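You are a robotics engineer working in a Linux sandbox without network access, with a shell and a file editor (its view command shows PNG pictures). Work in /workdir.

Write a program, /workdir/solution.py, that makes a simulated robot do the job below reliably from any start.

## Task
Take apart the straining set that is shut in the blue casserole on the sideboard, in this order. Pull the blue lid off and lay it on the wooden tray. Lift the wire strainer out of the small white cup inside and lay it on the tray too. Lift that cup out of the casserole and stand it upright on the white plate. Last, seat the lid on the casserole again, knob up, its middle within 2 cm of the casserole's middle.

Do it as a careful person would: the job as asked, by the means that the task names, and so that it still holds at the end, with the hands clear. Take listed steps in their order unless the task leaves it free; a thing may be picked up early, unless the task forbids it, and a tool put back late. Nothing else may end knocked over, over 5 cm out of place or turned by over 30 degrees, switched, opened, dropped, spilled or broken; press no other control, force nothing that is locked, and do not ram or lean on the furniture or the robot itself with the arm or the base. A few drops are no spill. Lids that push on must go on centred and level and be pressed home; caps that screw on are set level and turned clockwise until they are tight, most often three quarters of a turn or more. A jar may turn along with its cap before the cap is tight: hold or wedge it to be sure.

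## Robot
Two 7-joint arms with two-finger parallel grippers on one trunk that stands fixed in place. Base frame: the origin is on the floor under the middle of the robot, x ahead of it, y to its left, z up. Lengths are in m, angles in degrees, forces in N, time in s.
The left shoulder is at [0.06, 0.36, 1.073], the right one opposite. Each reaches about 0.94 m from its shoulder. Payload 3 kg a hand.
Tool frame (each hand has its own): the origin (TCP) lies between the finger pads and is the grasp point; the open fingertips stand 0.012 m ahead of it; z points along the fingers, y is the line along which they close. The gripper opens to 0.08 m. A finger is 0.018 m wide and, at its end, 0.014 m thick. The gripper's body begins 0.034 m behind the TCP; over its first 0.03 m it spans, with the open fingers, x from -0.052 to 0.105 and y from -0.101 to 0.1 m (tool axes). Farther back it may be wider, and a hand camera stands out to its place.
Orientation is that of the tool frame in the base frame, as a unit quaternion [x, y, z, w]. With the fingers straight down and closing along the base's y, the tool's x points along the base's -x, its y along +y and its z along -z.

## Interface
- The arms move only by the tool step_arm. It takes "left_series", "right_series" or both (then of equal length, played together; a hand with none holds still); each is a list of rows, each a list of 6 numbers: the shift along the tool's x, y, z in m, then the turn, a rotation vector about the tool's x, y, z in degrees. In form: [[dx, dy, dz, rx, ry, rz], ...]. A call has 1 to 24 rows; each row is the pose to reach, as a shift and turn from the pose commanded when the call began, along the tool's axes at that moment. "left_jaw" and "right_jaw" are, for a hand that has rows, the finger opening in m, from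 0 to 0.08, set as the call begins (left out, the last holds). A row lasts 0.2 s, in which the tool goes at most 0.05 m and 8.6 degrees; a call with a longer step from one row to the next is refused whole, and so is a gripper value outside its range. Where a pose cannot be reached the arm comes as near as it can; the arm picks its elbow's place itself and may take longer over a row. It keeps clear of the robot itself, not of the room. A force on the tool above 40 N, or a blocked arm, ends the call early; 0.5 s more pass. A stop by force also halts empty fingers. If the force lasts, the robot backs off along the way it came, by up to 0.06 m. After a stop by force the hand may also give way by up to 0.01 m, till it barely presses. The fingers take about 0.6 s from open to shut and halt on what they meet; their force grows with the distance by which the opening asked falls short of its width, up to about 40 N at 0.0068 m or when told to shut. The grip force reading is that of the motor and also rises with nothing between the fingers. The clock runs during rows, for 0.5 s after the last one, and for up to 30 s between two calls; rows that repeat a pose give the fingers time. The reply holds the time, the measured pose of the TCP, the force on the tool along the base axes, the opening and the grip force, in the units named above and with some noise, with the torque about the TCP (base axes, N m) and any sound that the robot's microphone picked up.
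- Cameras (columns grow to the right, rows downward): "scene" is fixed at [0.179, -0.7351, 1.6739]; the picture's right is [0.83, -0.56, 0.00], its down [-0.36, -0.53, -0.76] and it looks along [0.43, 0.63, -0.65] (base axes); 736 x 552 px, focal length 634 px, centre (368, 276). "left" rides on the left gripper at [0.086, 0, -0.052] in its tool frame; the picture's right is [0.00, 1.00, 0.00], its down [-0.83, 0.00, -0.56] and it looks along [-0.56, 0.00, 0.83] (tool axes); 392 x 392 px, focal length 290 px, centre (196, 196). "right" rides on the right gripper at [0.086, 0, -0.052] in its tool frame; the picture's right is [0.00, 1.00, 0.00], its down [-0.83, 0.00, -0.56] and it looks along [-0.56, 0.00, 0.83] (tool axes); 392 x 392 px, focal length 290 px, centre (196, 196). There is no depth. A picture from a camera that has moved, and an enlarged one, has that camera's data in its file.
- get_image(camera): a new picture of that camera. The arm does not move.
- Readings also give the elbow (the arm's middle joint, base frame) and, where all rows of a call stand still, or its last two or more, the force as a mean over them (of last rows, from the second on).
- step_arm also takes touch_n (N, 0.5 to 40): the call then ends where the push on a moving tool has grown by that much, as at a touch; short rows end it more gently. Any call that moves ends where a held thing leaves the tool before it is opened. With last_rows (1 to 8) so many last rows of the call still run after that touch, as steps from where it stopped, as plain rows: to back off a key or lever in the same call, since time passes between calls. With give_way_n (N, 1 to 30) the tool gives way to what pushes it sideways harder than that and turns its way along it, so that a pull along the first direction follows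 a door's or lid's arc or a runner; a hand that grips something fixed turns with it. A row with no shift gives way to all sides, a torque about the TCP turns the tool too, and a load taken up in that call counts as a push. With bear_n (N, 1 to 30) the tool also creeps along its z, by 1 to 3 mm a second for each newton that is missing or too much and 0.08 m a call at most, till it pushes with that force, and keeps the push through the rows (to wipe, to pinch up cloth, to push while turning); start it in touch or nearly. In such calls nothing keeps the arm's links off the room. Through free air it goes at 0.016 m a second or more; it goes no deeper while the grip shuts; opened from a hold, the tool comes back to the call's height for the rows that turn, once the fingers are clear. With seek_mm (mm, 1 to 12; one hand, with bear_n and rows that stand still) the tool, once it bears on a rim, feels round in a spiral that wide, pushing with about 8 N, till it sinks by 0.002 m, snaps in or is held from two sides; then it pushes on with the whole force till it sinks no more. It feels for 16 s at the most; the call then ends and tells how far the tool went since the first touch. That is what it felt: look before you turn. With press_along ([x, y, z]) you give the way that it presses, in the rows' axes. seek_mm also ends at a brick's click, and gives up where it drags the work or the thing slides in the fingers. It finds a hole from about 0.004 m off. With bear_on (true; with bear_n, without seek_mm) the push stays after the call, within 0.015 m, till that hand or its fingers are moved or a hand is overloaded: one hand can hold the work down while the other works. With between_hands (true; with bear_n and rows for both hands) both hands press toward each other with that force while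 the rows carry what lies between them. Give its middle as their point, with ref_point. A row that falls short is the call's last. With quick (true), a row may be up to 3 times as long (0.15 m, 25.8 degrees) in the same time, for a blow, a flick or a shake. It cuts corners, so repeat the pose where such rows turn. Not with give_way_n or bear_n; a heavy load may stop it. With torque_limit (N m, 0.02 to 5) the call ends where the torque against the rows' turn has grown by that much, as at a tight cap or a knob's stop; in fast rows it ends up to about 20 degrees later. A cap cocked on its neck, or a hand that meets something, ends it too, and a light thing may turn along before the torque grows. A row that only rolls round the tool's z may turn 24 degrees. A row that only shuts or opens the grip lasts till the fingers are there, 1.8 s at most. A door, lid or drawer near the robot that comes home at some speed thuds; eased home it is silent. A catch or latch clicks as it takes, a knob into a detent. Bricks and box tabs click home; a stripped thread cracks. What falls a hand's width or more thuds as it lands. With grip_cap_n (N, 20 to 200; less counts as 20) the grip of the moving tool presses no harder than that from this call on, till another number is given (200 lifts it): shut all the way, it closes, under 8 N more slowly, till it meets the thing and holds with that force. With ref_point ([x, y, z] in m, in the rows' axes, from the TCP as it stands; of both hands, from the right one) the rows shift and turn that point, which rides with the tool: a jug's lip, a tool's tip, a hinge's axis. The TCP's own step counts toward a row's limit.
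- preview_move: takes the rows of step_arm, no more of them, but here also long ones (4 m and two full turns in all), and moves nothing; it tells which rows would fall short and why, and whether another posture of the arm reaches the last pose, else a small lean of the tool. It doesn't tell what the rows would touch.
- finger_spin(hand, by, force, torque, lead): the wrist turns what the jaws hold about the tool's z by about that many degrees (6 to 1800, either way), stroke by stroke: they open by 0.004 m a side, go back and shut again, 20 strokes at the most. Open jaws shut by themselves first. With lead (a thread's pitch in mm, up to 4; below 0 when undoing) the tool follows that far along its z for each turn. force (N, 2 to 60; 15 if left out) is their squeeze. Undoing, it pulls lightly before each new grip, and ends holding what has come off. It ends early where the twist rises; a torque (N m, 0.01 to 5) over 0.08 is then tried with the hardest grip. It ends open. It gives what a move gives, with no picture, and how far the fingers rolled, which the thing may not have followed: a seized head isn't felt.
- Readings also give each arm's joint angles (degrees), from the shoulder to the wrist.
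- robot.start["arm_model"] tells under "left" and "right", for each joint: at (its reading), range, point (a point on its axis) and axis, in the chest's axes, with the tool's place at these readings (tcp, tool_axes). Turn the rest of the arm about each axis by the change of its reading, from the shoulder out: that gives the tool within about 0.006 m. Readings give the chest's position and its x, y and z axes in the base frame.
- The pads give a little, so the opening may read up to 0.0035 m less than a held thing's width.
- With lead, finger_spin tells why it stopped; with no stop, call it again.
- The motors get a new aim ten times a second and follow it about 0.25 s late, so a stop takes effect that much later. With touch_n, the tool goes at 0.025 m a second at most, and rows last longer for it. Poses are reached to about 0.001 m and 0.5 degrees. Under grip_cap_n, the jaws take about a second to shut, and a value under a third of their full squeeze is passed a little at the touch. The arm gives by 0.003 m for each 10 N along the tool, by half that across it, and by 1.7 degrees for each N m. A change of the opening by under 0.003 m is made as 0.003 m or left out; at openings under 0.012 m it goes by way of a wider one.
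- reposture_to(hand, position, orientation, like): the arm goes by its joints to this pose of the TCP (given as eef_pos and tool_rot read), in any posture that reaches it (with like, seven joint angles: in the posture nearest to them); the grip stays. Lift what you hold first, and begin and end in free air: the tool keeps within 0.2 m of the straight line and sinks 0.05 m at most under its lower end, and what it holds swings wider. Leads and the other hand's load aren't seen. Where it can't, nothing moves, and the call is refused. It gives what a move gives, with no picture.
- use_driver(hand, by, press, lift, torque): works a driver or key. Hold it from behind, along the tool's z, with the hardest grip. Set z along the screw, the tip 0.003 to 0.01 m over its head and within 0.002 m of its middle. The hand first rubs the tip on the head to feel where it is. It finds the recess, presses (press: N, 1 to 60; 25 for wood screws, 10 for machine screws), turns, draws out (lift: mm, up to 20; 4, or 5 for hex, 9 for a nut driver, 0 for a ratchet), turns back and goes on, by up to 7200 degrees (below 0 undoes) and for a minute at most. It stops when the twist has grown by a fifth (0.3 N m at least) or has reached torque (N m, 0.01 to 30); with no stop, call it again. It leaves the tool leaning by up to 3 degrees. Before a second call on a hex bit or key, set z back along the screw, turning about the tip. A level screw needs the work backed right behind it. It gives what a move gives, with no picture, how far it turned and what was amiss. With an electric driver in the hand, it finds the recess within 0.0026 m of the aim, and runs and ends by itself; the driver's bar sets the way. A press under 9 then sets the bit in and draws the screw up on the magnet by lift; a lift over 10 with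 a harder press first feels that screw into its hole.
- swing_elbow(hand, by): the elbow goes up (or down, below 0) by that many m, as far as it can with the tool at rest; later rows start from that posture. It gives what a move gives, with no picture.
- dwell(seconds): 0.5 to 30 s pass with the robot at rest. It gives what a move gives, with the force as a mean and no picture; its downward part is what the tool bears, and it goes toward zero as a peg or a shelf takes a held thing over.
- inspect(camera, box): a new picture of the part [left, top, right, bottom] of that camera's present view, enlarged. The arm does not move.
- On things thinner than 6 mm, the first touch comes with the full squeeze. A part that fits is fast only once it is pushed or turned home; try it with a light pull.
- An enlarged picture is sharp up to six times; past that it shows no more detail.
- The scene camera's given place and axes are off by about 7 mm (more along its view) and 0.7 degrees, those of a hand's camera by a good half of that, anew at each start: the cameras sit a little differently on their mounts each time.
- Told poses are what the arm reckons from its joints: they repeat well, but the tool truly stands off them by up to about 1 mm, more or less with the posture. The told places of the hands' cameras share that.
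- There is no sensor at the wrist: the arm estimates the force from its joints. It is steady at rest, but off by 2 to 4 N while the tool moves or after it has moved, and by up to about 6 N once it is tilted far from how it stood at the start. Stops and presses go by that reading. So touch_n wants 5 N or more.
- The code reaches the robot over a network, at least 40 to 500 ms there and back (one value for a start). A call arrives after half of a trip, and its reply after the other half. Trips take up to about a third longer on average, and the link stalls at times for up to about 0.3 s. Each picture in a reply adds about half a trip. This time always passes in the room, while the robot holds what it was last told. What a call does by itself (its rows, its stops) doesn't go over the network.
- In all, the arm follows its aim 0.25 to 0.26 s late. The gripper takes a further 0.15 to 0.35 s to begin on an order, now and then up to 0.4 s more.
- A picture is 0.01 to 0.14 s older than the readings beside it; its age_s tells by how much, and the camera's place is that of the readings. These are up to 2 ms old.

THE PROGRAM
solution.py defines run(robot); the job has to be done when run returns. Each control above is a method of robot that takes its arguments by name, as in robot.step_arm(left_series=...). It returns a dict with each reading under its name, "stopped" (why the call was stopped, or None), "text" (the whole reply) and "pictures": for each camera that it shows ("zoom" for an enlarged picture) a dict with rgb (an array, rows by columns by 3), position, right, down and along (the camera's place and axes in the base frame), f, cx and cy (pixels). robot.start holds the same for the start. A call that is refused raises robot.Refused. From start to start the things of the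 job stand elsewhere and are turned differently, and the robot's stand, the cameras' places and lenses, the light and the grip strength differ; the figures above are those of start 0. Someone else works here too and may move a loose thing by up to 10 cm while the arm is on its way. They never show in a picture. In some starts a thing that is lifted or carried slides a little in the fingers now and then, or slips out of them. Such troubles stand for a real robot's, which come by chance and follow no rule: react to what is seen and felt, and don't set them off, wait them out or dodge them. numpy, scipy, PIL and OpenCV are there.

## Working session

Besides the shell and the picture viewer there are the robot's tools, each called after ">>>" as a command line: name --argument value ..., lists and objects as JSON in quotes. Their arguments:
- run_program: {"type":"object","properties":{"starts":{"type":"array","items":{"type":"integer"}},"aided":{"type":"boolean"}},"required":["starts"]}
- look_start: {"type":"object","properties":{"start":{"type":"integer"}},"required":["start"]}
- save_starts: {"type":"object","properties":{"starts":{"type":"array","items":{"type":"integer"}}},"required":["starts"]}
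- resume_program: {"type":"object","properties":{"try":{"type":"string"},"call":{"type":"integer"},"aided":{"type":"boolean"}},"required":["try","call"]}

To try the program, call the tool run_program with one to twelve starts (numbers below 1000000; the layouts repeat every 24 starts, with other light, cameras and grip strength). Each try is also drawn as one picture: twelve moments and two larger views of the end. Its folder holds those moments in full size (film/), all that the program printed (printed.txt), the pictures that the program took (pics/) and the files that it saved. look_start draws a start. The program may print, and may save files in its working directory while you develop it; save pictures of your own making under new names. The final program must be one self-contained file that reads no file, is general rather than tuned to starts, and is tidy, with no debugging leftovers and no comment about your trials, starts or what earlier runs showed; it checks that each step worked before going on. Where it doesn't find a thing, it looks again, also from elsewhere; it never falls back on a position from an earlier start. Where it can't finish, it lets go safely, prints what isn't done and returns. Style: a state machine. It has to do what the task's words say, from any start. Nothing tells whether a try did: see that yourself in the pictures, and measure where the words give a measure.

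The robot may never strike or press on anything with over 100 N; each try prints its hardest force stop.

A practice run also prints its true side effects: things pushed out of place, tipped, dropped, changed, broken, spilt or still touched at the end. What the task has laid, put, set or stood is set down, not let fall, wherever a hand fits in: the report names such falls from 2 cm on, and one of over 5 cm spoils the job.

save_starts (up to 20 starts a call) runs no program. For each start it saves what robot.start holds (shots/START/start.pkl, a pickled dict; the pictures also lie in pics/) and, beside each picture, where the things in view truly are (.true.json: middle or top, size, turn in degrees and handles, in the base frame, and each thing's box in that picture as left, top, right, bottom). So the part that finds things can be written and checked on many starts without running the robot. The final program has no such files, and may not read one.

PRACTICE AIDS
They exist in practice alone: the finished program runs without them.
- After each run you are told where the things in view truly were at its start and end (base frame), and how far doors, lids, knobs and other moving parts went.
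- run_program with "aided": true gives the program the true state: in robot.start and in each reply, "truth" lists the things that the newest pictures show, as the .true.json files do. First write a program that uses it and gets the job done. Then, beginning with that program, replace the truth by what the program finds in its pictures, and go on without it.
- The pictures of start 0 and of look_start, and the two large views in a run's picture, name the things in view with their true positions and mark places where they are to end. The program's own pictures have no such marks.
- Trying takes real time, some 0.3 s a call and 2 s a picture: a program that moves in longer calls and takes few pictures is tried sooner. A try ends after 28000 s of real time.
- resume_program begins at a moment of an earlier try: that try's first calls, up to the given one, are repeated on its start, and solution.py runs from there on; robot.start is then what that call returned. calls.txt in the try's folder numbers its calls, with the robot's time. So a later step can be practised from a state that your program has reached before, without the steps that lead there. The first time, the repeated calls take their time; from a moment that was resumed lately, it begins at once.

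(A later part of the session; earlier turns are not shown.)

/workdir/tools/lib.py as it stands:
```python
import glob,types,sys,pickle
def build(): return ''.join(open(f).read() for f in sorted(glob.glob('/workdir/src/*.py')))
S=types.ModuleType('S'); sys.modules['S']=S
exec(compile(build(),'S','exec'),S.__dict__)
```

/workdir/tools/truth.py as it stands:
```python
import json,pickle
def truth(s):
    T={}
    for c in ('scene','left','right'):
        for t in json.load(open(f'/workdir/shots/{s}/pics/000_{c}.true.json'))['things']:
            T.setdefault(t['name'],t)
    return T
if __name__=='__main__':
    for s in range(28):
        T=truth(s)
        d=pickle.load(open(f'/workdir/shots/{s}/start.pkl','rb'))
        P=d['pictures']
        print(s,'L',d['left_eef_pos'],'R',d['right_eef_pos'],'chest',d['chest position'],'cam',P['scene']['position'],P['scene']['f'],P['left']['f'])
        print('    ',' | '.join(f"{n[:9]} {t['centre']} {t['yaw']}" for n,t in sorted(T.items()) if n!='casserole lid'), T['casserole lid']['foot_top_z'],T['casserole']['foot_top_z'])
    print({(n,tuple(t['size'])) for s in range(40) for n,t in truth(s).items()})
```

```bash
cd /workdir && cat src/4_hand.py src/5_plan.py
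```

```text
# ------------------------------------------------------------------- hand and arm

SIDE = {"left": 1, "right": -1}
OTHER = {"left": "right", "right": "left"}
DOWN = turn(y=180)                                  # a tool with its fingers straight down
CAMERA = shift(0.086, 0, -0.052) @ turn(y=-34)      # on the tool; z is the line of sight
UPPER_ARM, FOREARM, FOREARM_BEND = 0.3266, 0.3928, 12.1
WRIST_BACK, WRIST_ASIDE = 0.207, 0.088
STRETCH = UPPER_ARM + FOREARM - 0.003               # from the shoulder to the wrist, at the most

PALM = np.r_[box((-0.02, 0.02), np.linspace(-0.101, 0.101, 17), [-0.034]),
             box((-0.028, 0.028), (-0.102, 0.102), (-0.06, -0.085, -0.11)),
             box((-0.052, -0.035), (-0.013, 0.013), [-0.045]),
             box([-0.052], (-0.013, 0.013), (-0.064, -0.082))]
LENS = np.array([(x, y, z) for y in (-0.013, 0.013) for x, z in
                 ((0.077, -0.061), (0.096, -0.047), (0.103, -0.057), (0.111, -0.067))])
CUFF = np.r_[circle(0.05, -0.11, 8)[0], circle(0.06, -0.17, 8)[0], circle(0.06, -0.29, 8)[0]]
HAND = np.r_[PALM, LENS, CUFF]
CORNERS = np.r_[box((-0.02, 0.02), (-0.101, 0.101), [-0.034]), box([0], (-0.06, 0.06), [-0.034]),
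                [(0.105, 0, -0.05), (0, 0, -0.29)]]


def finger(side, opening):
    """Points on one finger, in the tool's frame."""
    points = np.r_[box((-0.009, 0, 0.009), (0, 0.007, 0.014), [0.012]),
                   box((-0.009, 0.009), [0.016], [-0.006]),
                   box((-0.011, 0.011), (0, 0.026), (-0.024, -0.034))]
    return (points + (0, opening / 2, 0)) * (1, side, 1)


def shoulder_of(hand):
    return np.array([0.06, 0.36 * SIDE[hand], 1.073])


def parking_of(hand):
    """Where the camera of a hand that has nothing to do waits."""
    return np.array([0.24, 0.4 * SIDE[hand], 1.27])


def bearing_of(hand, points):
    """Direction from the shoulder, seen from above."""
    offset = points - shoulder_of(hand)
    return np.degrees(np.arctan2(offset[..., 1], offset[..., 0]))


def posture(hand, tools):
    """For tool poses, with the elbow up: the wrist's place, the last joint's angle, and
    how much reach is to spare (joint limits count too, at 2 mm a degree)."""
    axis, up = tools[..., :3, 2], np.array([0, 0, 1.0])
    flange = place_of(tools) - WRIST_BACK * axis - shoulder_of(hand)
    forearm = outward = unit(flange * (1, 1, 0))
    for _ in range(4):
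        aside = unit(forearm - dot(forearm, axis)[..., None] * axis)
        wrist = flange - WRIST_ASIDE * aside
        length = np.linalg.norm(wrist, axis=-1)
        cosine = (FOREARM ** 2 + length ** 2 - UPPER_ARM ** 2) / (2 * FOREARM * length)
        slope = (np.arcsin(wrist[..., 2] / length) - np.arccos(cosine.clip(-1, 1))
                 - np.radians(FOREARM_BEND))[..., None]
        forearm = np.cos(slope) * unit(wrist * (1, 1, 0)) + np.sin(slope) * up
    bend = np.degrees(np.arccos(dot(forearm, axis).clip(-1, 1))) * np.sign(dot(aside, outward))
    twist = np.degrees(np.arctan2(-dot(aside, tools[..., :3, 1]), -dot(aside, tools[..., :3, 0])))
    twist = wrap(SIDE[hand] * twist, -45)
    spare = np.min([STRETCH - length, length - 0.245,
                    0.002 * (bend - 12), 0.002 * (152 - abs(twist + 45))], axis=0)
    return wrist + shoulder_of(hand), twist, spare


def looking(target, heading, slant, distance):
    """Tool poses whose camera looks at the target, slant degrees off the vertical."""
    return (shift(*target) @ turn(z=heading) @ DOWN @ turn(y=-slant) @ shift(z=-distance)
            @ inverse(CAMERA))


def heading_and_lean(pose):
    """An orientation as a turn about the vertical and then a level rotation vector."""
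    _, _, z, w = Rotation.from_matrix(pose[:3, :3]).as_quat()
    heading = 2 * np.degrees(np.arctan2(z, w))
    return heading, rotation_vector(pose @ turn(z=-heading))


def drawn_in(hand, tools):
    """A way of tool poses, drawn toward the shoulder where it is longer than the arm."""
    outward = posture(hand, tools)[0] - shoulder_of(hand)
    length = np.linalg.norm(outward, axis=-1)
    excess = np.maximum(length - max(STRETCH - 0.012, length[0], length[-1]), 0)
    return shift(*(-1.1 * excess * unit(outward * (1, 1, 0)).T)) @ tools


def route(hand, start, end, pace, hold=DOWN):
    """Tool poses along a straight line, turning the way round that the last joint allows.

    With a hold, what is held that way leans no more in between than at the ends.
    """
    ends, hold = np.array([start, end]), shift(*-place_of(hold)) @ hold
    (heading, lean), (last_heading, last_lean) = map(heading_and_lean, ends @ inverse(hold))
    twists, bearings = posture(hand, ends)[1], bearing_of(hand, place_of(ends))
    turning = wrap(last_heading - heading, np.diff(SIDE[hand] * twists + bearings)[0])
    travel, leaning = place_of(end) - place_of(start), last_lean - lean
    count = 1 + int(max(np.linalg.norm(travel) / pace, np.linalg.norm([turning, *leaning]) / 7))
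    share = np.arange(count + 1) / count
    way = (shift(*(place_of(start) + share[:, None] * travel).T)
           @ turn(*(lean + share[:, None] * leaning).T) @ turn(z=heading + share * turning) @ hold)
    return drawn_in(hand, way)[1:]


# ------------------------------------------------------------------------ planning

CARRY_HEIGHT = TOP + 0.185      # of the TCP: what it holds then clears the casserole
OPENING = {"lid": 0.076, "strainer": 0.032, "cup": 0.03}
MOVED = 0.12                    # how far from where it was last seen a thing is looked for first
MOST_SPOTS = 2000               # that are tried for the strainer


@dataclass
class Plan:
    """Tool poses for one transfer; hold is the tool's pose in the held thing's frame."""
    hand: str
    cost: float
    hold: np.ndarray
    grasp: np.ndarray
    release: np.ndarray


def strain(margin, ample):
    """A cost that is 0 for an ample margin and grows without bound as the margin vanishes."""
    share = np.clip(margin / ample, 1e-9, 1)
    return np.where(margin > 0, share - 1 - np.log(share), np.inf)


def arm_cost(hand, tools):
    """How near poses are to the arm's limits and to the other arm."""
    _, twist, spare = posture(hand, tools)
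    apart = gap_xy(tools, shift(*parking_of(OTHER[hand])))
    return 2 * strain(spare, 0.04) + (twist / 200) ** 2 + 2 * strain(apart - 0.3, 0.1)


def reach_cost(hand, places):
    """A rough measure of how hard it is to work at these places."""
    return 3 * strain(0.86 - np.linalg.norm((places - shoulder_of(hand))[:, :2], axis=1), 0.1)


def hover(tools, least=0.03):
    """The poses straight above these, at the height for carrying or so much higher."""
    return raised(tools, np.maximum(CARRY_HEIGHT - tools[..., 2, 3], least))


def backed(tools):
    """The poses a little above these, from which the fingers slide along their pads."""
    across = tools[..., :3, 1]
    upward = unit((0, 0, 1) - across * across[..., 2:])
    return shift(*np.moveaxis(0.02 * upward, -1, 0)) @ tools


def grips(name):
    """Ways to hold a thing, as the tool's poses in its frame, and what they cost.

    The lid is held by its knob, the cup by its wall and the strainer by its handle.
    """
    out, up, way, tilt, roll = grid(*{
        "lid": ([0], [KNOB_GRIP], [0], span(50, 5), [0]),
        "cup": ([CUP_WALL], [-CUP_GRIP], (-90, 90), span(30, 6), [0]),
        "strainer": (SIEVE_GRIPS, [0.003], (0, 180), span(36, 6), span(32, 4))}[name])
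    holds = shift(out, 0, up) @ turn(z=way) @ turn(x=roll) @ DOWN @ turn(y=tilt)
    fits = SHAPES[name].distance(np.eye(4), transform(holds, np.r_[PALM, LENS])).min(-1) > 0.004
    return holds[fits], ((tilt / 40) ** 2 + (roll / 24) ** 2 + 10 * out)[fits]


def margin_in_tray(points):
    """How far outlines, given in the tray's frame, keep from its walls."""
    return (TRAY_INSIDE - abs(points[..., :2])).min((-2, -1))


def spots_in_tray(name, height, step, headings):
    """Poses of a thing within the tray, in its frame, with their outlines and costs."""
    x, y, heading = grid(span(TRAY_INSIDE[0], step[0]), span(TRAY_INSIDE[1], step[1]), headings)
    spots = shift(x, y, TRAY_FLOOR + height) @ turn(z=heading)
    outlines = transform(spots, SHAPES[name].points[::2])
    cost = 3 * strain(margin_in_tray(outlines) - 0.005, 0.013)
    fits = np.isfinite(cost)
    return spots[fits], outlines[fits], cost[fits]


TRAY_SPOTS = {"lid": spots_in_tray("lid", LID_SKIRT, (0.01, 0.005), [0]),
              "strainer": spots_in_tray("strainer", SIEVE_DEPTH, (0.008, 0.008), range(0, 360, 10))}


def is_seated(lid):
    """Whether a lid at this pose lies fully down on the casserole, all round."""
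    heights = transform(lid, circle(LID_RADIUS)[0])[:, 2]
    return abs(heights - TOP - POT_RIM - LID_SEATED).max() < 0.0035


class Layout:
    """Where the things are believed to be, and how the hands may go among them."""

    def __init__(self, lid, plate, tray):
        pot = raised(lid, -LID_SEATED)
        hidden = raised(pot, -POT_RIM / 2)
        self.poses = {"lid": lid, "casserole": pot, "plate": plate, "tray": tray,
                      "cup": hidden, "strainer": hidden}
        self.on = dict.fromkeys(("lid", "cup", "strainer"), "casserole")
        self.failed = []        # plans for the present step that did not work

    def place(self, name):
        return place_of(self.poses[name])

    def nearer_hand(self, *names):
        """The hand that has the shorter way to the farthest of these things."""
        places = np.array([self.place(name) for name in names])
        return min(SIDE, key=lambda hand: np.linalg.norm(places - shoulder_of(hand), axis=1).max())

    def covers(self, name, other):
        return gap_xy(self.poses[name], self.poses[other]) < 0.12

    def with_riders(self, name):
        return [name] + [rider for rider, base in self.on.items() if base == name]

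    def note(self, name, pose, views):
        """Take in where a thing was found, and what else the same views show near it."""
        self.update(name, pose)
        if name == "lid":
            self.infer_casserole()
        hidden = {name, "strainer"}
        if self.covers("lid", "casserole"):
            hidden.add("casserole")
        if self.on["cup"] != "plate" and name != "strainer":
            hidden.add("cup")
        for other in ("casserole", "plate", "tray", "lid", "cup"):
            thought = self.poses[other]
            if other not in hidden and support(SHAPES[other], thought, views)[1] > 1:
                guesses = stances(other, place_of(thought)) if other == "cup" else thought[None]
                seen = locate(other, views, guesses, MOVED, sliding=True)
                if seen is not None and SHAPES[other].misfit(seen, thought) > 0.004:
                    self.update(other, seen)
        self.poses[name] = pose
        if name in self.on:
            self.on[name] = self.base_of(name)

    def infer_casserole(self):
        """A seated lid is centred on the casserole; one that is askew slopes toward its middle."""
        lid, pot = self.poses["lid"], self.poses["casserole"]
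        if is_seated(lid):
            self.update("casserole", shift(*lid[:2, 3], TOP + POT_RIM))
        elif self.covers("lid", "casserole") and lean_of(lid) > 1:
            downhill = unit(lid[:2, 2])
            missing = max(0.006 - dot(pot[:2, 3] - lid[:2, 3], downhill), 0)
            self.update("casserole", shift(*missing * downhill) @ pot)
        self.poses["lid"] = lid

    def update(self, name, pose):
        """Note a thing's new pose; what rests on it goes along."""
        motion = pose @ inverse(self.poses[name])
        for rider, base in self.on.items():
            if base == name:
                self.poses[rider] = motion @ self.poses[rider]
        self.poses[name] = pose

    def base_of(self, name):
        """What a thing rests well on, or None if it is askew or anywhere else."""
        pose = self.poses[name]
        in_tray = transform(inverse(self.poses["tray"]) @ pose, SHAPES[name].points)
        height, lean = pose[2, 3] - TOP, lean_of(pose)
        if name == "lid":
            if is_seated(pose):
                return "casserole"
            flat = abs(height - TRAY_FLOOR - LID_SKIRT) < 0.005 and lean < 3
            return "tray" if flat and margin_in_tray(in_tray) > -0.004 else None
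        if gap_xy(pose, self.poses["casserole"]) < 0.11:
            return "casserole"
        if name == "strainer":
            outline = transform(pose, SHAPES[name].points)
            flat = (height < TRAY_FLOOR + SIEVE_DEPTH + 0.008
                    and SHAPES["lid"].distance(self.poses["lid"], outline, flat=True).min() > -0.002)
            return "tray" if flat and margin_in_tray(in_tray) > -0.004 else None
        upright = abs(height - PLATE_FLOOR - CUP_HEIGHT) < 0.005 and lean < 10
        return "plate" if upright and gap_xy(pose, self.poses["plate"]) < 0.03 else None

    def room(self, points):
        """How far points lie within the outline round the robot and the things.

        The walls are not looked for, but they cannot be inside of that outline.
        """
        corners = [shoulder_of(hand) + circle(0.3, count=12)[0] for hand in SIDE]
        corners += [transform(self.poses[name], SHAPES[name].points[::4])
                    for name in ("casserole", "plate")]
        corners += [transform(self.poses["tray"], box((-0.23, 0.23), (-0.155, 0.155), [0]))]
        sides = ConvexHull(np.concatenate(corners)[:, :2]).equations
        return -(points[..., :2] @ sides[:, :2].T + sides[:, 2]).max(-1)

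    def clearance(self, points, but=None):
        """How far points are from the sideboard's top and from the things."""
        return np.min([points[..., 2] - TOP] + [SHAPES[name].distance(pose, points)
                      for name, pose in self.poses.items() if name != but], axis=0)

    def cramp(self, points, name):
        """How little room a hand with these points has, at the things and at the walls."""
        return (4 * strain(self.clearance(points, name).min(-1) - 0.002, 0.018)
                + 3 * strain(self.room(points).min(-1) + 0.03, 0.05))

    def doubt(self, hand, tools):
        """A cost for tool poses that are like those of a plan that did not work."""
        tried = [pose for plan in self.failed if plan.hand == hand
                 for pose in (plan.grasp, plan.release)]
        gaps = (transform(tools - pose, CORNERS) for pose in tried)
        return sum(1.5 * ramp(np.linalg.norm(gap, axis=-1).max(-1), 0.06, 0) for gap in gaps)

    def cost(self, hand, tools, name=None):
        """How awkward tool poses are, with the fingers open round the named thing."""
        cost = arm_cost(hand, tools)
        if name:
            cost = np.maximum(cost, arm_cost(hand, hover(tools))) + self.doubt(hand, tools)
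        able = np.isfinite(cost)
        tools = tools[able]
        body = np.concatenate([transform(poses, HAND) for poses in (tools, backed(tools))], axis=1)
        fingers = transform(tools, np.concatenate(
            [finger(side, OPENING.get(name, 0.08)) for side in (-1, 1)]))
        cost[able] += (self.cramp(body, name)
                       + 2 * strain(self.clearance(fingers, name).min(-1), 0.008)
                       + 4 * strain(self.clearance(posture(hand, tools)[0], name) - 0.072, 0.018))
        return cost

    def lookouts(self, hand, target, distance, swings):
        """Tool poses for pictures of the target, from about these sides of the arm's line."""
        swing, slant, stretch = grid(span(90, 10), (20, 27, 34, 42, 50, 58), (1, 1.2, 1.5, 2, 2.5))
        tools = looking(target, bearing_of(hand, target) + swing, slant, distance * stretch)
        cost = self.cost(hand, tools) + ((slant - 30) / 20) ** 2 + 3 * (stretch - 1)
        cost[tools[:, 2, 3] < CARRY_HEIGHT + 0.02] = np.inf
        if not np.isfinite(cost.min()):
            return []
        return [tools[np.argmin(cost + ((swing - wanted) / 30) ** 2)] for wanted in swings]

    def tray_spots(self, name):
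        """Where a thing has room on the tray beside the other one, and what that costs."""
        tray, other = self.poses["tray"], "lid" if name == "strainer" else "strainer"
        spots, outlines, cost = TRAY_SPOTS[name]
        if self.on[other] == "tray":
            gap = SHAPES[other].distance(inverse(tray) @ self.poses[other], outlines, flat=True)
            cost = cost + 3 * strain(gap.min(-1) - 0.005, 0.025)
        elif name == "lid":
            cost = cost + self.cost_to_strainer(spots)
        return tray @ spots[np.isfinite(cost)], cost[np.isfinite(cost)]

    def cost_to_strainer(self, lids):
        """For spots of the lid on the tray, how awkward the strainer's best spot then is."""
        spots, outlines, cost = TRAY_SPOTS["strainer"]
        handles = place_of(self.poses["tray"] @ spots @ shift(x=SIEVE_GRIPS[0]))
        cost = cost + np.minimum(reach_cost("left", handles), reach_cost("right", handles))
        outlines, cost = outlines[np.isfinite(cost), :, :2], cost[np.isfinite(cost)]
        gaps = (np.linalg.norm(outlines - lid[:2, 3], axis=-1).min(-1) - LID_RADIUS for lid in lids)
        return np.array([np.min(cost + 3 * strain(gap - 0.005, 0.025), initial=30) for gap in gaps])

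    def rests(self, name, goal, hand):
        """Poses in which a hand may set a thing down on its goal, and what they cost."""
        turns = turn(z=np.arange(0, 360, 10))
        extra = np.zeros(len(turns))
        if goal == "casserole":
            spots, cost = raised(self.poses[goal], LID_SEATED)[None], np.zeros(1)
        elif goal == "plate":
            x, y = grid(span(0.012, 0.012), span(0.012, 0.012))
            spots = self.poses[goal] @ shift(x, y, PLATE_FLOOR - PLATE_RIM + CUP_HEIGHT)
            cost = np.hypot(x, y) / 0.02
        else:
            spots, cost = self.tray_spots(name)
        if name == "strainer":
            # It rests on its round bowl, so the handle may be a little raised or rolled.
            raising, roll = grid((0, 6, 12), span(12, 4))
            turns = turn(y=SIEVE_PITCH - raising) @ turn(x=roll)
            extra = (raising / 8) ** 2 + (roll / 4) ** 2
            handles = place_of(spots @ shift(x=SIEVE_GRIPS[0]))
            chance = np.random.default_rng(0).random(len(spots))
            likely = np.argsort(cost + reach_cost(hand, handles) + chance)[:MOST_SPOTS]
            spots, cost = spots[likely], cost[likely]
        return (spots[:, None] @ turns).reshape(-1, 4, 4), (cost[:, None] + extra).ravel()

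    def release(self, hand, name, hold, rests):
        """The best tool pose to set a thing down in, held that way, and its cost."""
        tools, cost = rests[0] @ hold, rests[1]
        if len(tools) == 0:
            return None, np.inf
        rough = cost + arm_cost(hand, tools) + self.cramp(transform(tools, CORNERS), name)
        likely = np.argsort(rough)[:200]
        tools, cost = tools[likely], cost[likely] + self.cost(hand, tools[likely], name)
        return tools[cost.argmin()], cost.min()

    def plan(self, name, goal):
        """The least awkward way to take a thing to its goal, or None if there is none."""
        holds, hold_costs = grips(name)
        spins = turn(z=np.arange(0, 360, 6) if SHAPES[name].round else [0])
        grasps = self.poses[name] @ spins @ holds[:, None]
        options = [Plan(hand, costs.min() + hold_cost, hold, tools[costs.argmin()], None)
                   for hand in SIDE for hold, hold_cost, tools, costs
                   in zip(holds, hold_costs, grasps, self.cost(hand, grasps, name))]
        rests = {hand: self.rests(name, goal, hand) for hand in SIDE}
        best, least = None, np.inf
        for option in sorted(options, key=lambda option: option.cost):
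            poses, costs = rests[option.hand]
            cheap = option.cost + costs < least
            option.release, cost = self.release(option.hand, name, option.hold,
                                                (poses[cheap], costs[cheap]))
            if option.cost + cost < least:
                best, least = option, option.cost + cost
        return best
```

```bash
cd /workdir && cat src/6_body.py src/7_job.py
```

```text
# ----------------------------------------------------------------------- the robot

FREE_PACE, CARRY_PACE, LIFT_PACE = 0.04, 0.025, 0.01    # m in each row
CAREFUL_PACE, TOUCH_PACE = 0.005, 0.002
TOUCH = 7.0                 # the push that ends a careful move
MOST_ROWS = 24


class Trouble(Exception):
    """A step did not work; the message says how."""


class OutOfReach(Trouble):
    """A hand came only near to its pose."""


class Body:
    """The arms and the cameras, with the newest readings."""

    def __init__(self, robot):
        self.robot = robot
        self.readings = dict(robot.start)
        self.mounts = {camera: np.eye(4) for camera in ("scene", *SIDE)}

    def tool(self, hand):
        return make_pose(self.readings[f"{hand}_eef_pos"],
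                         Rotation.from_quat(self.readings[f"{hand}_tool_rot"]))

    def height(self, hand):
        return self.readings[f"{hand}_eef_pos"][2]

    def width(self, hand):
        return self.readings[f"{hand}_gripper_width"]

    def upward_force(self, hand):
        return self.readings[f"{hand}_force"][2]

    def miss(self, hand, target):
        """How far the tool is from a pose, a degree counting as a millimetre."""
        step = inverse(self.tool(hand)) @ target
        return max(np.linalg.norm(place_of(step)), 0.001 * np.linalg.norm(rotation_vector(step)))

    def play(self, hand, poses, **options):
        """One call through the first of these poses; returns why it was stopped, if it was."""
        rows = [[*place_of(step).tolist(), *rotation_vector(step).tolist()]
                for step in inverse(self.tool(hand)) @ poses[:MOST_ROWS]]
        reply = self.robot.step_arm(**{f"{hand}_series": rows}, **options)
        self.readings.update(reply)
        return reply["stopped"]

    def move(self, hand, target, pace=FREE_PACE, within=0.005, hold=DOWN):
        """Go to a pose through free air."""
        for _ in range(5):
            if self.miss(hand, target) < within:
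                return
            stopped = self.play(hand, route(hand, self.tool(hand), target, pace, hold))
            if stopped:
                raise Trouble(f"the {hand} hand was stopped: {stopped}")
        if self.miss(hand, target) > max(within, 0.005):
            raise OutOfReach(f"the {hand} hand did not get to its place")

    def rise(self, hand, pace=FREE_PACE):
        """Go straight up to the height for carrying."""
        missing = max(CARRY_HEIGHT - self.height(hand), 0)
        self.move(hand, raised(self.tool(hand), missing), pace, within=0.008)

    def sink(self, hand, target, pace):
        """Go down to a pose, or till something is in the way; tells whether it got there."""
        for _ in range(8):
            before = self.height(hand)
            stopped = self.play(hand, route(hand, self.tool(hand), target, pace), touch_n=TOUCH)
            if self.height(hand) < target[2, 3] + 0.002:
                return True
            if stopped and self.height(hand) > before - 0.002:
                break
        return False

    def lower(self, hand, target):
        """Sink to a pose, most gently at the end; returns the height that is still left."""
        if self.sink(hand, backed(target), CAREFUL_PACE):
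            self.sink(hand, target, TOUCH_PACE)
        return self.height(hand) - target[2, 3]

    def press(self, hand, force, deepest):
        """Sink in small steps till the upward force reads that much, at most to that height."""
        for _ in range(20):
            if self.upward_force(hand) >= force or self.height(hand) <= deepest:
                break
            self.play(hand, np.array([raised(self.tool(hand), -0.0015)] * 2))
        return self.upward_force(hand) >= force

    def settle(self):
        """Let the arms and the fingers come to rest, and read them anew."""
        self.readings.update(self.robot.dwell(seconds=0.6))

    def set_fingers(self, hand, opening):
        if abs(self.width(hand) - opening) > 0.005:
            self.play(hand, np.array([self.tool(hand)] * 5), **{f"{hand}_jaw": opening})

    def picture(self, camera):
        """A new view, with the robot's own parts left out of it."""
        reply = self.robot.get_image(camera=camera)
        self.readings.update(reply)
        view = View(camera, reply["pictures"][camera], self.mounts)
        for hand in SIDE:
            tool = self.tool(hand)
            for side in (-1, 1):
                view.hide(transform(tool, finger(side, self.width(hand))), 0.003)
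            if hand != camera:
                joints = (shoulder_of(hand), self.readings[f"{hand}_elbow"],
                          posture(hand, tool)[0], place_of(tool @ shift(z=-WRIST_BACK)))
                for start, end in zip(joints, joints[1:]):
                    view.hide(np.linspace(start, end, 8), 0.085)
                view.hide(transform(tool, HAND), 0.012)
        return view

    def glance(self):
        """A view from each camera."""
        return [self.picture(camera) for camera in self.mounts]

    def park(self, hand, target):
        """Take a hand back to its own side, with its camera on the target."""
        x, y, z = target - parking_of(hand)
        slant = min(np.degrees(np.arctan2(np.hypot(x, y), -z)), 55)
        self.rise(hand)
        self.move(hand, looking(parking_of(hand), np.degrees(np.arctan2(y, x)), slant, 0.0),
                  within=0.025)


# ------------------------------------------------------------------------- the job

@dataclass(frozen=True)
class Step:
    thing: str
    goal: str
    words: str


STEPS = (Step("lid", "tray", "lay the lid on the tray"),
         Step("strainer", "tray", "lay the strainer on the tray"),
         Step("cup", "plate", "stand the cup on the plate"),
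         Step("lid", "casserole", "seat the lid on the casserole"))

HELD_WIDTH = {"lid": (0.03, 0.046), "strainer": (0.006, 0.024), "cup": (0.001, 0.012)}
WEIGHT = {"lid": 12.5, "strainer": 0.5, "cup": 2.0}
SEATING_PUSH = 12.0         # on the lid, to press it home
MOST_TROUBLES = 8           # in one step


class State(Enum):
    SURVEY = auto()
    CALIBRATE = auto()
    LOOK = auto()
    GRASP = auto()
    CARRY = auto()
    AIM = auto()
    SET_DOWN = auto()
    CHECK = auto()
    RECOVER = auto()
    FINAL_CHECK = auto()
    FINISH = auto()
    DONE = auto()


class Job:
    """The state machine. Each state is a method that returns the next state."""

    def __init__(self, robot):
        self.body = Body(robot)
        self.failures = (Trouble, robot.Refused, ValueError)
        self.layout = None
        self.calibrated = False
        self.todo = list(STEPS)
        self.troubles = []      # those of the present step
        self.plan = None
        self.holding = False

    def run(self):
        state = State.SURVEY
        while state is not State.DONE:
            try:
                state = getattr(self, state.name.lower())()
            except self.failures as trouble:
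                self.troubles.append(str(trouble))
                state = State.RECOVER if len(self.troubles) < MOST_TROUBLES else State.FINISH

    # ---- states

    def survey(self):
        """Find the shut casserole, the plate and the tray roughly, with all cameras."""
        if self.troubles:
            for hand in SIDE:
                self.body.park(hand, (0.7, 0.4 * (len(self.troubles) % 3 - 1), TOP))
        views = self.body.glance()
        found = {}
        for name in ("lid", "plate", "tray"):
            guesses = stances(name, (0.65, -0.1))[:1 if name == "lid" else None]
            found[name] = locate(name, views, guesses, 0.8, sliding=True, rough=True)
            if found[name] is None:
                raise Trouble(f"the {name} is not to be seen")
        self.layout = Layout(**found)
        return State.CALIBRATE

    def calibrate(self):
        """Look at the three from all round, and fit their poses and the cameras' mounts."""
        views = []
        for hand, name in (("left", "plate"), ("left", "lid"), ("right", "tray"), ("right", "lid")):
            views += self.views_of(name, self.layout.place(name), hand)
            views.append(self.body.picture("scene"))
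        rough = {name: self.layout.poses[name] for name in ("lid", "plate", "tray")}
        poses = adjust_cameras(rough, views, self.body.mounts)
        if poses is None:
            raise Trouble("the pictures do not agree")
        self.layout = Layout(**poses)
        self.calibrated = True
        return State.LOOK

    def look(self):
        """Find the step's thing from near by and choose how to take it."""
        layout, step = self.layout, self.todo[0]
        covered = step.goal == "casserole" and layout.covers("lid", "casserole")
        if (step.goal == "casserole" or self.troubles) and not covered:
            self.find(step.goal, layout.nearer_hand(step.goal, step.thing))
        self.find(step.thing, layout.nearer_hand(step.goal, step.thing))
        self.plan = layout.plan(step.thing, step.goal)
        if self.plan is None:
            raise Trouble(f"no hand has room or reach to {step.words}")
        return State.GRASP

    def grasp(self):
        """Take the thing and lift it, making sure on the way that it is still there."""
        body, plan, step = self.body, self.plan, self.todo[0]
        name, hand = step.thing, plan.hand
        body.park(OTHER[hand], self.layout.place(step.goal))
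        body.set_fingers(hand, OPENING[name])
        body.move(hand, hover(plan.grasp, 0.08))
        self.check_place(name, [hand])
        if body.lower(hand, plan.grasp) > 0.004:
            raise Trouble(f"the hand met something on its way to the {name}")
        # By now the lid is too near for the hand's own camera.
        self.check_place(name, ["scene", OTHER[hand]] if name == "lid" else [hand])
        body.set_fingers(hand, 0.0)
        self.holding = True
        self.check_grip()
        body.move(hand, hover(plan.grasp), LIFT_PACE)
        self.check_grip()
        self.layout.on[name] = None
        return State.CARRY

    def carry(self):
        """Bring the thing over its goal."""
        plan = self.plan
        self.body.move(plan.hand, hover(plan.release), CARRY_PACE, 0.002, plan.hold)
        self.check_grip()
        return State.AIM if self.goal_has_moved() else State.SET_DOWN

    def aim(self):
        """Choose anew where to set the thing down, as its goal has been moved."""
        plan, step = self.plan, self.todo[0]
        self.troubles.append(f"the {step.goal} has been moved")
        self.body.rise(plan.hand, LIFT_PACE)
        rests = self.layout.rests(step.thing, step.goal, plan.hand)
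        release, cost = self.layout.release(plan.hand, step.thing, plan.hold, rests)
        if not np.isfinite(cost):
            raise Trouble(f"the {step.goal} is out of reach with this grip")
        plan.release = release
        return State.CARRY

    def set_down(self):
        """Lower the thing till its goal bears it, and let go."""
        body, plan, step = self.body, self.plan, self.todo[0]
        hanging = body.upward_force(plan.hand)
        short = body.lower(plan.hand, plan.release)
        self.check_grip()
        if self.goal_has_moved():
            return State.AIM
        if short > 0.018:
            raise Trouble(f"the {step.thing} met something on its way down")
        push = SEATING_PUSH if step.goal == "casserole" else 2.0
        body.press(plan.hand, hanging + WEIGHT[step.thing] + push, plan.release[2, 3] - 0.008)
        self.let_go()
        return State.CHECK

    def check(self):
        """See that the thing rests where it should."""
        step = self.todo[0]
        self.find(step.thing, self.plan.hand)
        if not self.is_done(step):
            raise Trouble(f"the {step.thing} does not rest well on the {step.goal}")
        self.todo.pop(0)
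        self.troubles, self.layout.failed, self.plan = [], [], None
        return State.LOOK if self.todo else State.FINAL_CHECK

    def recover(self):
        """Empty and raise the hands, to begin the step again."""
        self.put_back()
        for hand in SIDE:
            self.withdraw(hand)
        if not self.calibrated:
            return State.SURVEY
        if self.plan:
            self.layout.failed.append(self.plan)
            self.plan = None
        return State.LOOK if self.todo else State.FINAL_CHECK

    def final_check(self):
        """See that the strainer and the cup still rest where they were put."""
        for step in STEPS[1:3]:
            self.find(step.thing, self.layout.nearer_hand(step.thing))
        self.todo = [step for step in STEPS[1:] if not self.is_done(step)]
        return State.LOOK if self.todo else State.FINISH

    def finish(self):
        """Leave the hands empty and clear, and tell what is not done."""
        try:
            self.put_back()
            for hand in SIDE:
                self.withdraw(hand)
                self.body.park(hand, (0.7, 0, TOP))
        except self.failures as trouble:
            print(f"The hands are not parked: {trouble}.")
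        if self.todo:
            print(f"Not done: {'; '.join(step.words for step in self.todo)}."
                  f" Last trouble: {self.troubles[-1]}.")
        elif len(self.troubles) >= MOST_TROUBLES:
            print(f"All steps were done, but the last check was not: {self.troubles[-1]}.")
        else:
            print("Done.")
        return State.DONE

    # ---- looking

    def views_of(self, name, place, hand, stretch=1.0):
        """Pictures of a thing's place from several sides, by that hand if it gets there."""
        distance, swings = {"tray": (0.55, (-30, 30)), "plate": (0.3, (0,))}.get(
            name, (0.29, (-55, 0, 55)))
        for hand in (hand, OTHER[hand]):
            lookouts = self.layout.lookouts(hand, place, distance * stretch, swings)
            if lookouts:
                break
        self.body.park(OTHER[hand], place)
        self.body.rise(hand)
        self.body.set_fingers(hand, 0.08)
        views = []
        for tool in lookouts:
            with suppress(OutOfReach):
                self.body.move(hand, tool, within=0.01)
            views.append(self.body.picture(hand))
        return views or self.body.glance()

    def find(self, name, hand):
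        """Find a thing from near by: where it was last, then in wider rounds."""
        layout = self.layout
        rounds = [(name, hand, 1.0), (name, OTHER[hand], 1.5)]
        rounds += [(other, layout.nearer_hand(other), 1.5)
                   for other in ("casserole", "tray", "plate")]
        for near, watcher, stretch in rounds:
            place = layout.place(near)
            views = self.views_of(name, place, watcher, stretch)
            pose = locate(name, views, stances(name, place), MOVED * stretch ** 2)
            if pose is not None and (stretch > 1 or gap_xy(pose, shift(*place)) > 0.075):
                views = self.views_of(name, place_of(pose), hand)
                pose = locate(name, views, pose[None], 0.03)
            if pose is not None:
                layout.note(name, pose, views)
                return
        raise Trouble(f"the {name} is not to be found")

    def has_moved(self, name, views):
        """Tells whether the views show a thing elsewhere than thought, and notes it there.

        A thing that should be in sight and is not counts as a trouble. Once it has been
        looked for from near by a few times, those looks are trusted more than these.
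        """
        shape, thought = SHAPES[name], self.layout.poses[name]
        share, visible = support(shape, fit(shape, thought, SETTLING, views), views)
        guesses = thought @ turn(z=[0] if shape.round else span(30, 10))
        seen = locate(name, views, guesses, MOVED, sliding=True)
        if seen is not None and shape.misfit(seen, thought) > 0.006 and len(self.troubles) < 5:
            if visible < LEAST_SEEN or support(shape, seen, views)[0] > share + 0.1:
                self.layout.update(name, seen)
                return True
        if visible >= LEAST_SEEN and share < 0.4 and len(self.troubles) < 3:
            raise Trouble(f"the {name} is no longer where it was")
        return False

    def check_place(self, name, cameras):
        if self.has_moved(name, [self.body.picture(camera) for camera in cameras]):
            raise Trouble(f"the {name} has been moved")

    def goal_has_moved(self):
        """Looks past the held thing at its goal, and at what already lies on that."""
        step, views = self.todo[0], self.body.glance()
        for view in views:
            view.hide(transform(self.held_pose(), bulk_of(step.thing)), 0.004)
        return any([self.has_moved(name, views) for name in self.layout.with_riders(step.goal)])

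    def is_done(self, step):
        return self.layout.on[step.thing] == step.goal

    # ---- handling

    def held_pose(self):
        return self.body.tool(self.plan.hand) @ inverse(self.plan.hold)

    def check_grip(self):
        name = self.todo[0].thing
        narrowest, widest = HELD_WIDTH[name]
        if not narrowest <= self.body.width(self.plan.hand) <= widest:
            raise Trouble(f"the {name} is not in the fingers")

    def withdraw(self, hand):
        """Slide the fingers out from among the things, and rise."""
        if self.body.height(hand) < CARRY_HEIGHT - 0.01:
            self.body.move(hand, backed(self.body.tool(hand)), LIFT_PACE)
            self.body.rise(hand, CARRY_PACE)

    def let_go(self):
        """Open the fingers and rise clear; the thing is noted where it was left."""
        name, hand = self.todo[0].thing, self.plan.hand
        self.layout.poses[name] = self.held_pose()
        self.layout.on[name] = None
        self.body.set_fingers(hand, OPENING[name])
        self.holding = False
        self.withdraw(hand)

    def put_back(self):
        """Set down what is still held where it was taken from, or note where it was lost."""
        if not self.holding:
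            return
        body, plan, name = self.body, self.plan, self.todo[0].thing
        body.settle()
        if body.width(plan.hand) < HELD_WIDTH[name][0]:
            x, y, _ = place_of(self.held_pose()) - self.layout.place(name)
            self.layout.poses[name] = shift(x, y) @ self.layout.poses[name]
            self.layout.on[name] = None
            self.holding = False
            return
        with suppress(*self.failures):
            if gap_xy(body.tool(plan.hand), plan.grasp) > 0.005:
                body.rise(plan.hand, LIFT_PACE)
                body.move(plan.hand, hover(plan.grasp), CARRY_PACE, 0.002, plan.hold)
        lowest = raised(body.tool(plan.hand), TOP + 0.02 - body.height(plan.hand))
        body.sink(plan.hand, lowest, TOUCH_PACE)
        self.let_go()


def run(robot):
    Job(robot).run()
```

```bash
cd /workdir && ls; ls runs | tail -20; ls runs/011_start9 runs/011_start9/pics | head -80; cat tools/dev_tail.py tools/inject_tail.py tools/build.py tools/t_plan.py
```

```text
pics
runs
shots
solution.py
src
src_v1
src_v2
start0
tools
view
005_start6
006_start1
006_start20
006_start4
007_start1
007_start20
007_start3
007_start4
008_start20
008_start4
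008_start5
008_start6
008_start7
008_start8
009_start8
010_start6
011_start10
011_start11
011_start12
011_start9
runs/011_start9:
calls.txt
film
film.png
log.txt
pics
printed.txt
rec.pkl
solution.py

runs/011_start9/pics:
000_left.json
000_left.png
000_right.json
000_right.png
000_scene.json
000_scene.png
001_scene.json
001_scene.png
002_left.json
002_left.png
003_right.json
003_right.png
007_left.json
007_left.png
008_scene.json
008_scene.png
012_left.json
012_left.png
014_left.json
014_left.png
016_left.json
016_left.png
017_scene.json
017_scene.png
021_right.json
021_right.png
023_right.json
023_right.png
024_scene.json
024_scene.png
026_right.json
026_right.png
029_right.json
029_right.png
031_right.json
031_right.png
032_scene.json
032_scene.png
035_right.json
035_right.png
037_right.json
037_right.png
039_right.json
039_right.png
042_right.json
042_right.png
046_scene.json
046_scene.png
047_left.json
047_left.png
057_right.json
057_right.png
060_right.json
060_right.png
062_right.json
062_right.png
065_right.json
065_right.png
067_right.json
067_right.png
070_right.json
070_right.png
074_scene.json
074_scene.png
075_left.json
075_left.png
080_scene.json
080_scene.png
081_left.json


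# ======================================================================= dev wrapper
import pickle as _pickle, time as _time, traceback as _tb
_LOG = open("log.txt", "w")
_REC = {"views": [], "locates": []}
def _log(*a):
    print(*a, file=_LOG); _LOG.flush()
def _p(pose):
    if pose is None: return "None"
    e = Rotation.from_matrix(pose[:3, :3]).as_euler("ZYX", degrees=True)
    return "[%.4f %.4f %.4f | %.1f %.1f %.1f]" % (*pose[:3, 3], *e)
_TN = {"lid": "casserole lid", "tray": "wooden tray", "plate": "white plate", "casserole": "casserole", "strainer": "tea strainer", "cup": "ramekin"}
_TRUTH = {}
class _Robot:
    def __init__(s, r): s.r = r; s.start = r.start; s.Refused = r.Refused; s.n = 0
    def __getattr__(s, name):
        def call(**k):
            s.n += 1
            try: rep = getattr(s.r, name)(**k)
            except s.r.Refused as e:
                _log("  #%d REFUSED" % s.n, name, e); raise
            for t in rep.get("truth") or []: _TRUTH[t["name"]] = t
            if name == "step_arm":
                h = "left" if "left_series" in k else "right"
                _log("  #%d t%.1f %s rows %d %s pos %s F %s T %s w %.4f g %.0f J6,7 %s %s" % (s.n, rep["clock"], h, len(k[h + "_series"]), {a: b for a, b in k.items() if "series" not in a}, rep[h + "_eef_pos"], rep[h + "_force"], rep[h + "_ft_torque"], rep[h + "_gripper_width"], rep[h + "_grasp_force"], rep[h + "_joint angles"][5:], "STOP " + rep["stopped"][11:75] if rep["stopped"] else ""))
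                extra = [a for a in rep if not a.startswith(("left", "right", "chest")) and a not in ("stopped", "text", "clock", "pictures", "truth") and not a.startswith("stopped")]
                if extra: _log("     extra", {a: rep[a] for a in extra})
                if any(w in rep["text"] for w in ("short", "sound", "hear", "thud")): _log("     text", [l for l in rep["text"].split("\n") if any(w in l for w in ("short", "sound", "hear", "thud"))])
            else:
                _log("  #%d %s %s" % (s.n, name, k))
            return rep
        return call
_picture = Body.picture
def _rec_picture(self, camera, *a, **k):
    v = _picture(self, camera, *a, **k); v.index = len(_REC["views"]); v.call = self.robot.n
    _REC["views"].append(dict(camera=camera, picture=dict(self.readings["pictures"][camera]), call=v.call, truth=self.readings.get("truth")))
    job = _JOB[0]
    if job.holding and self.readings.get("truth"):
        name = job.todo[0].thing
        for T in self.readings["truth"]:
            if T["name"] == _TN[name] and camera == job.plan.hand:
                _log("  HELD", name, "thought", _p(job.held_pose()), "true", T["centre"], T["foot_top_z"], T["tilt"], T["yaw"])
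    return v
Body.picture = _rec_picture
_search, _locate, _last = search, locate, {}
def search(*a, **k):
    r = _search(*a, **k); _last["s"] = r; return r
def locate(name, views, guesses, radius, *a, **k):
    t0 = _time.time()
    r = _locate(name, views, guesses, radius, *a, **k)
    p = _last["s"][0] if r is None else r
    T = _TRUTH.get(_TN[name])
    err = "" if not T else "true %s %s tilt %s err %.1f %.1f" % (T["centre"], T["foot_top_z"], T["tilt"], *(1e3 * (p[:2, 3] - T["centre"][:2])))
    _log("  LOCATE %s views %s r %.2f %s %s -> %s %s score %.2f sup %.2f seen %.2f %s %.1fs" % (name, [v.index for v in views], radius, a, k, "MISS" if r is None else "ok", _p(p), _last["s"][1], *support(SHAPES[name], p, views), err, _time.time() - t0))
    for v in views: v.cache.clear()
    _REC["locates"].append(dict(name=name, views=[v.index for v in views], free=[np.packbits(v.free > 0.5) for v in views], guesses=guesses, radius=radius, a=a, k=k, pose=p, ok=r is not None, mounts=dict(views[0].mounts), truth=dict(_TRUTH)))
    return r
_has_moved = Job.has_moved
def _hm(self, name, views):
    shape, thought = SHAPES[name], self.layout.poses[name]
    near = fit(shape, thought, SETTLING, views)
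    T = _TRUTH.get(_TN[name])
    _log("  STAYS %s views %s thought %s sup %.2f seen %.2f drift %.1f" % (name, [v.index for v in views], _p(thought), *support(shape, near, views), 1e3 * shape.misfit(near, thought)))
    _REC.setdefault("stays", []).append(dict(name=name, views=[v.index for v in views], free=[np.packbits(v.free > 0.5) for v in views], pose=thought, mounts=dict(views[0].mounts), truth=dict(_TRUTH)))
    r = _has_moved(self, name, views)
    if r: _log("  MOVED", name); _REC.setdefault("troubles", []).append("MOVED " + name)
    return r
Job.has_moved = _hm
def _wrap(name):
    f = getattr(Job, name)
    def g(self):
        _log("==", name.upper(), self.todo[0].words if self.todo else "", "t=%.0f" % self.body.readings["clock"])
        try: r = f(self)
        except Exception as e:
            _log("!! TROUBLE", name, repr(e)); _REC.setdefault("troubles", []).append("%s: %s" % (name, e)); raise
        if name == "calibrate":
            _log("  mounts", {c: _p(m) for c, m in self.body.mounts.items()})
        if name in ("calibrate", "check", "final_check"):
            _log("  layout", {n: _p(p) for n, p in self.layout.poses.items()}, self.layout.on)
        if name in ("look", "aim") and self.plan:
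            p = self.plan; _log("  plan", p.hand, "cost %.1f" % p.cost, "hold", _p(p.hold), "grasp", _p(p.grasp), "release", _p(p.release), "rest", _p(p.release @ inverse(p.hold)))
        return r
    setattr(Job, name, g)
for _s in State:
    if _s is not State.DONE: _wrap(_s.name.lower())
_JOB, _init = [], Job.__init__
def _job_init(self, robot): _init(self, robot); _JOB.append(self)
Job.__init__ = _job_init
_run = run
def run(robot):
    try: _run(_Robot(robot))
    except Exception:
        _log(_tb.format_exc()); print(_tb.format_exc()[-600:])
    import resource; _log("MB", resource.getrusage(0).ru_maxrss / 1e3, "cpu", _time.process_time())
    _pickle.dump(_REC, open("rec.pkl", "wb"))
    if _REC.get("troubles"): print(len(_REC["troubles"]), "troubles")


# ---- practice: make troubles on purpose
_RND = np.random.default_rng(int(_time.time() * 1e3) % 2 ** 31)
_DONE = set()
_move = Body.move
def _slip_move(self, hand, target, *a, **k):
    job = _JOB[0]
    key = ("slip", len(job.todo))
    if job.holding and key not in _DONE and len(job.todo) in SLIP_STEPS and hand == job.plan.hand:
        start = self.tool(hand); lifting = gap_xy(start, target) < 0.01 and target[2, 3] > start[2, 3] + 0.02
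        carrying = gap_xy(start, target) > 0.1
        if (SLIP == "lift" and lifting) or (SLIP == "carry" and carrying):
            _DONE.add(key)
            way = route(hand, start, target, 0.005 if lifting else 0.02, *a[2:])
            n = min(len(way) - 1, _RND.integers(7, 16)) if lifting else _RND.integers(len(way))
            _move(self, hand, way[n], *a, **k)
            _log("  INJECT slip at", _p(self.tool(hand)))
            self.play(hand, np.array([self.tool(hand)] * 4), **{f"{hand}_jaw": min(self.width(hand) + 0.01, 0.08)})
            self.play(hand, np.array([self.tool(hand)] * 4), **{f"{hand}_jaw": 0.0})
            raise Trouble("INJECTED slip")
    return _move(self, hand, target, *a, **k)
Body.move = _slip_move
_plan = Layout.plan
def _wrong_plan(self, name, goal):
    job = _JOB[0]; n = len(job.todo)
    if n in WRONG and ("wrong", n) not in _DONE:
        _DONE.add(("wrong", n))
        what, lo, hi = WRONG[n]; what = {"thing": name, "goal": goal}[what]; before = dict(self.poses)
        for _ in range(6):
            a, r = _RND.uniform(0, 6.28), _RND.uniform(lo, hi)
            self.poses = dict(before)
            self.update(what, shift(r * np.cos(a), r * np.sin(a)) @ self.poses[what])
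            plan = _plan(self, name, goal)
            if plan: _log("  INJECT wrong", what, r * np.cos(a), r * np.sin(a)); return plan
        self.poses = before
    return _plan(self, name, goal)
Layout.plan = _wrong_plan
import sys,glob
s=''.join(open(f).read() for f in sorted(glob.glob('/workdir/src/*.py')))
if 'dev' in sys.argv: s+=open('/workdir/tools/dev_tail.py').read()
for a in sys.argv[2:]: s+=open(a).read()
open('/workdir/solution.py','w').write(s)
compile(s,'solution.py','exec'); print(len(s.split('\n')),'lines')
import sys,time,resource; sys.path.insert(0,'/workdir/tools')
from lib import S; from S import *
from truth import truth
def layout(s):
    T=truth(s); c=T['casserole']
    L=Layout(shift(*c['centre'][:2],TOP+POT_RIM+LID_SEATED),shift(*T['white plate']['centre'][:2],TOP+PLATE_RIM),shift(*T['wooden tray']['centre'][:2],TOP)@turn(z=T['wooden tray']['yaw']))
    F=shift(*c['centre'][:2],0)@turn(z=c['yaw'])
    return L,F
def desc(L,p,name):
    o='%-5s %.1f'%(p.hand,p.cost)
    for t in (p.grasp,p.release):
        w,tw,sp=posture(p.hand,t)
        body=transform(t,np.r_[PALM,LENS,CUFF]); f=transform(t,np.concatenate([finger(s,OPENING[name]) for s in(-1,1)]))
        o+=' [ln %2.0f tw %4.0f sp %3.0f b %2.0f f %2.0f rm %3.0f]'%(180-lean_of(t),tw,sp*1e3,min(99,L.clearance(body,name).min()*1e3),min(99,L.clearance(f,name).min()*1e3),L.room(body).min()*1e3)
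    r=route(p.hand,hover(p.grasp),hover(p.release),0.025,p.hold)
    o+=' path sp %3.0f'%(1e3*posture(p.hand,r)[2].min())
    return o
if __name__=='__main__':
  only=[a for a in sys.argv[1:] if not a.isdigit()]
  for s in [int(a) for a in sys.argv[1:] if a.isdigit()] or range(24):
    L,F=layout(s)
    for k,(name,goal) in enumerate((('lid','tray'),('strainer','tray'),('cup','plate'),('lid','casserole'))):
        t0=time.time()
        if k==1:
            L.poses['cup']=F@shift(0,-.045,.872); L.poses['strainer']=F@shift(.04,-.045,.9065)@turn(z=180)@turn(y=21.5)@turn(x=-3)
        p=L.plan(name,goal)
        if p is None: print(s,name,'NONE'); break
        x=''
        if name=='strainer':
            e=Rotation.from_matrix((p.release@inverse(p.hold))[:3,:3]).as_euler('ZYX',degrees=True)
            x='s %.3f z %s x %.1f rest %s'%(p.hold[0,3],np.round(p.hold[:3,2],2),p.hold[0,0],np.round(e[1:]))
        if not only or name in only: print('%2d %-8s'%(s,name),desc(L,p,name),x,'%.1fs'%(time.time()-t0))
        L.poses[name]=p.release@inverse(p.hold); L.on[name]=goal
  print(resource.getrusage(0).ru_maxrss/1e3,'MB')
```

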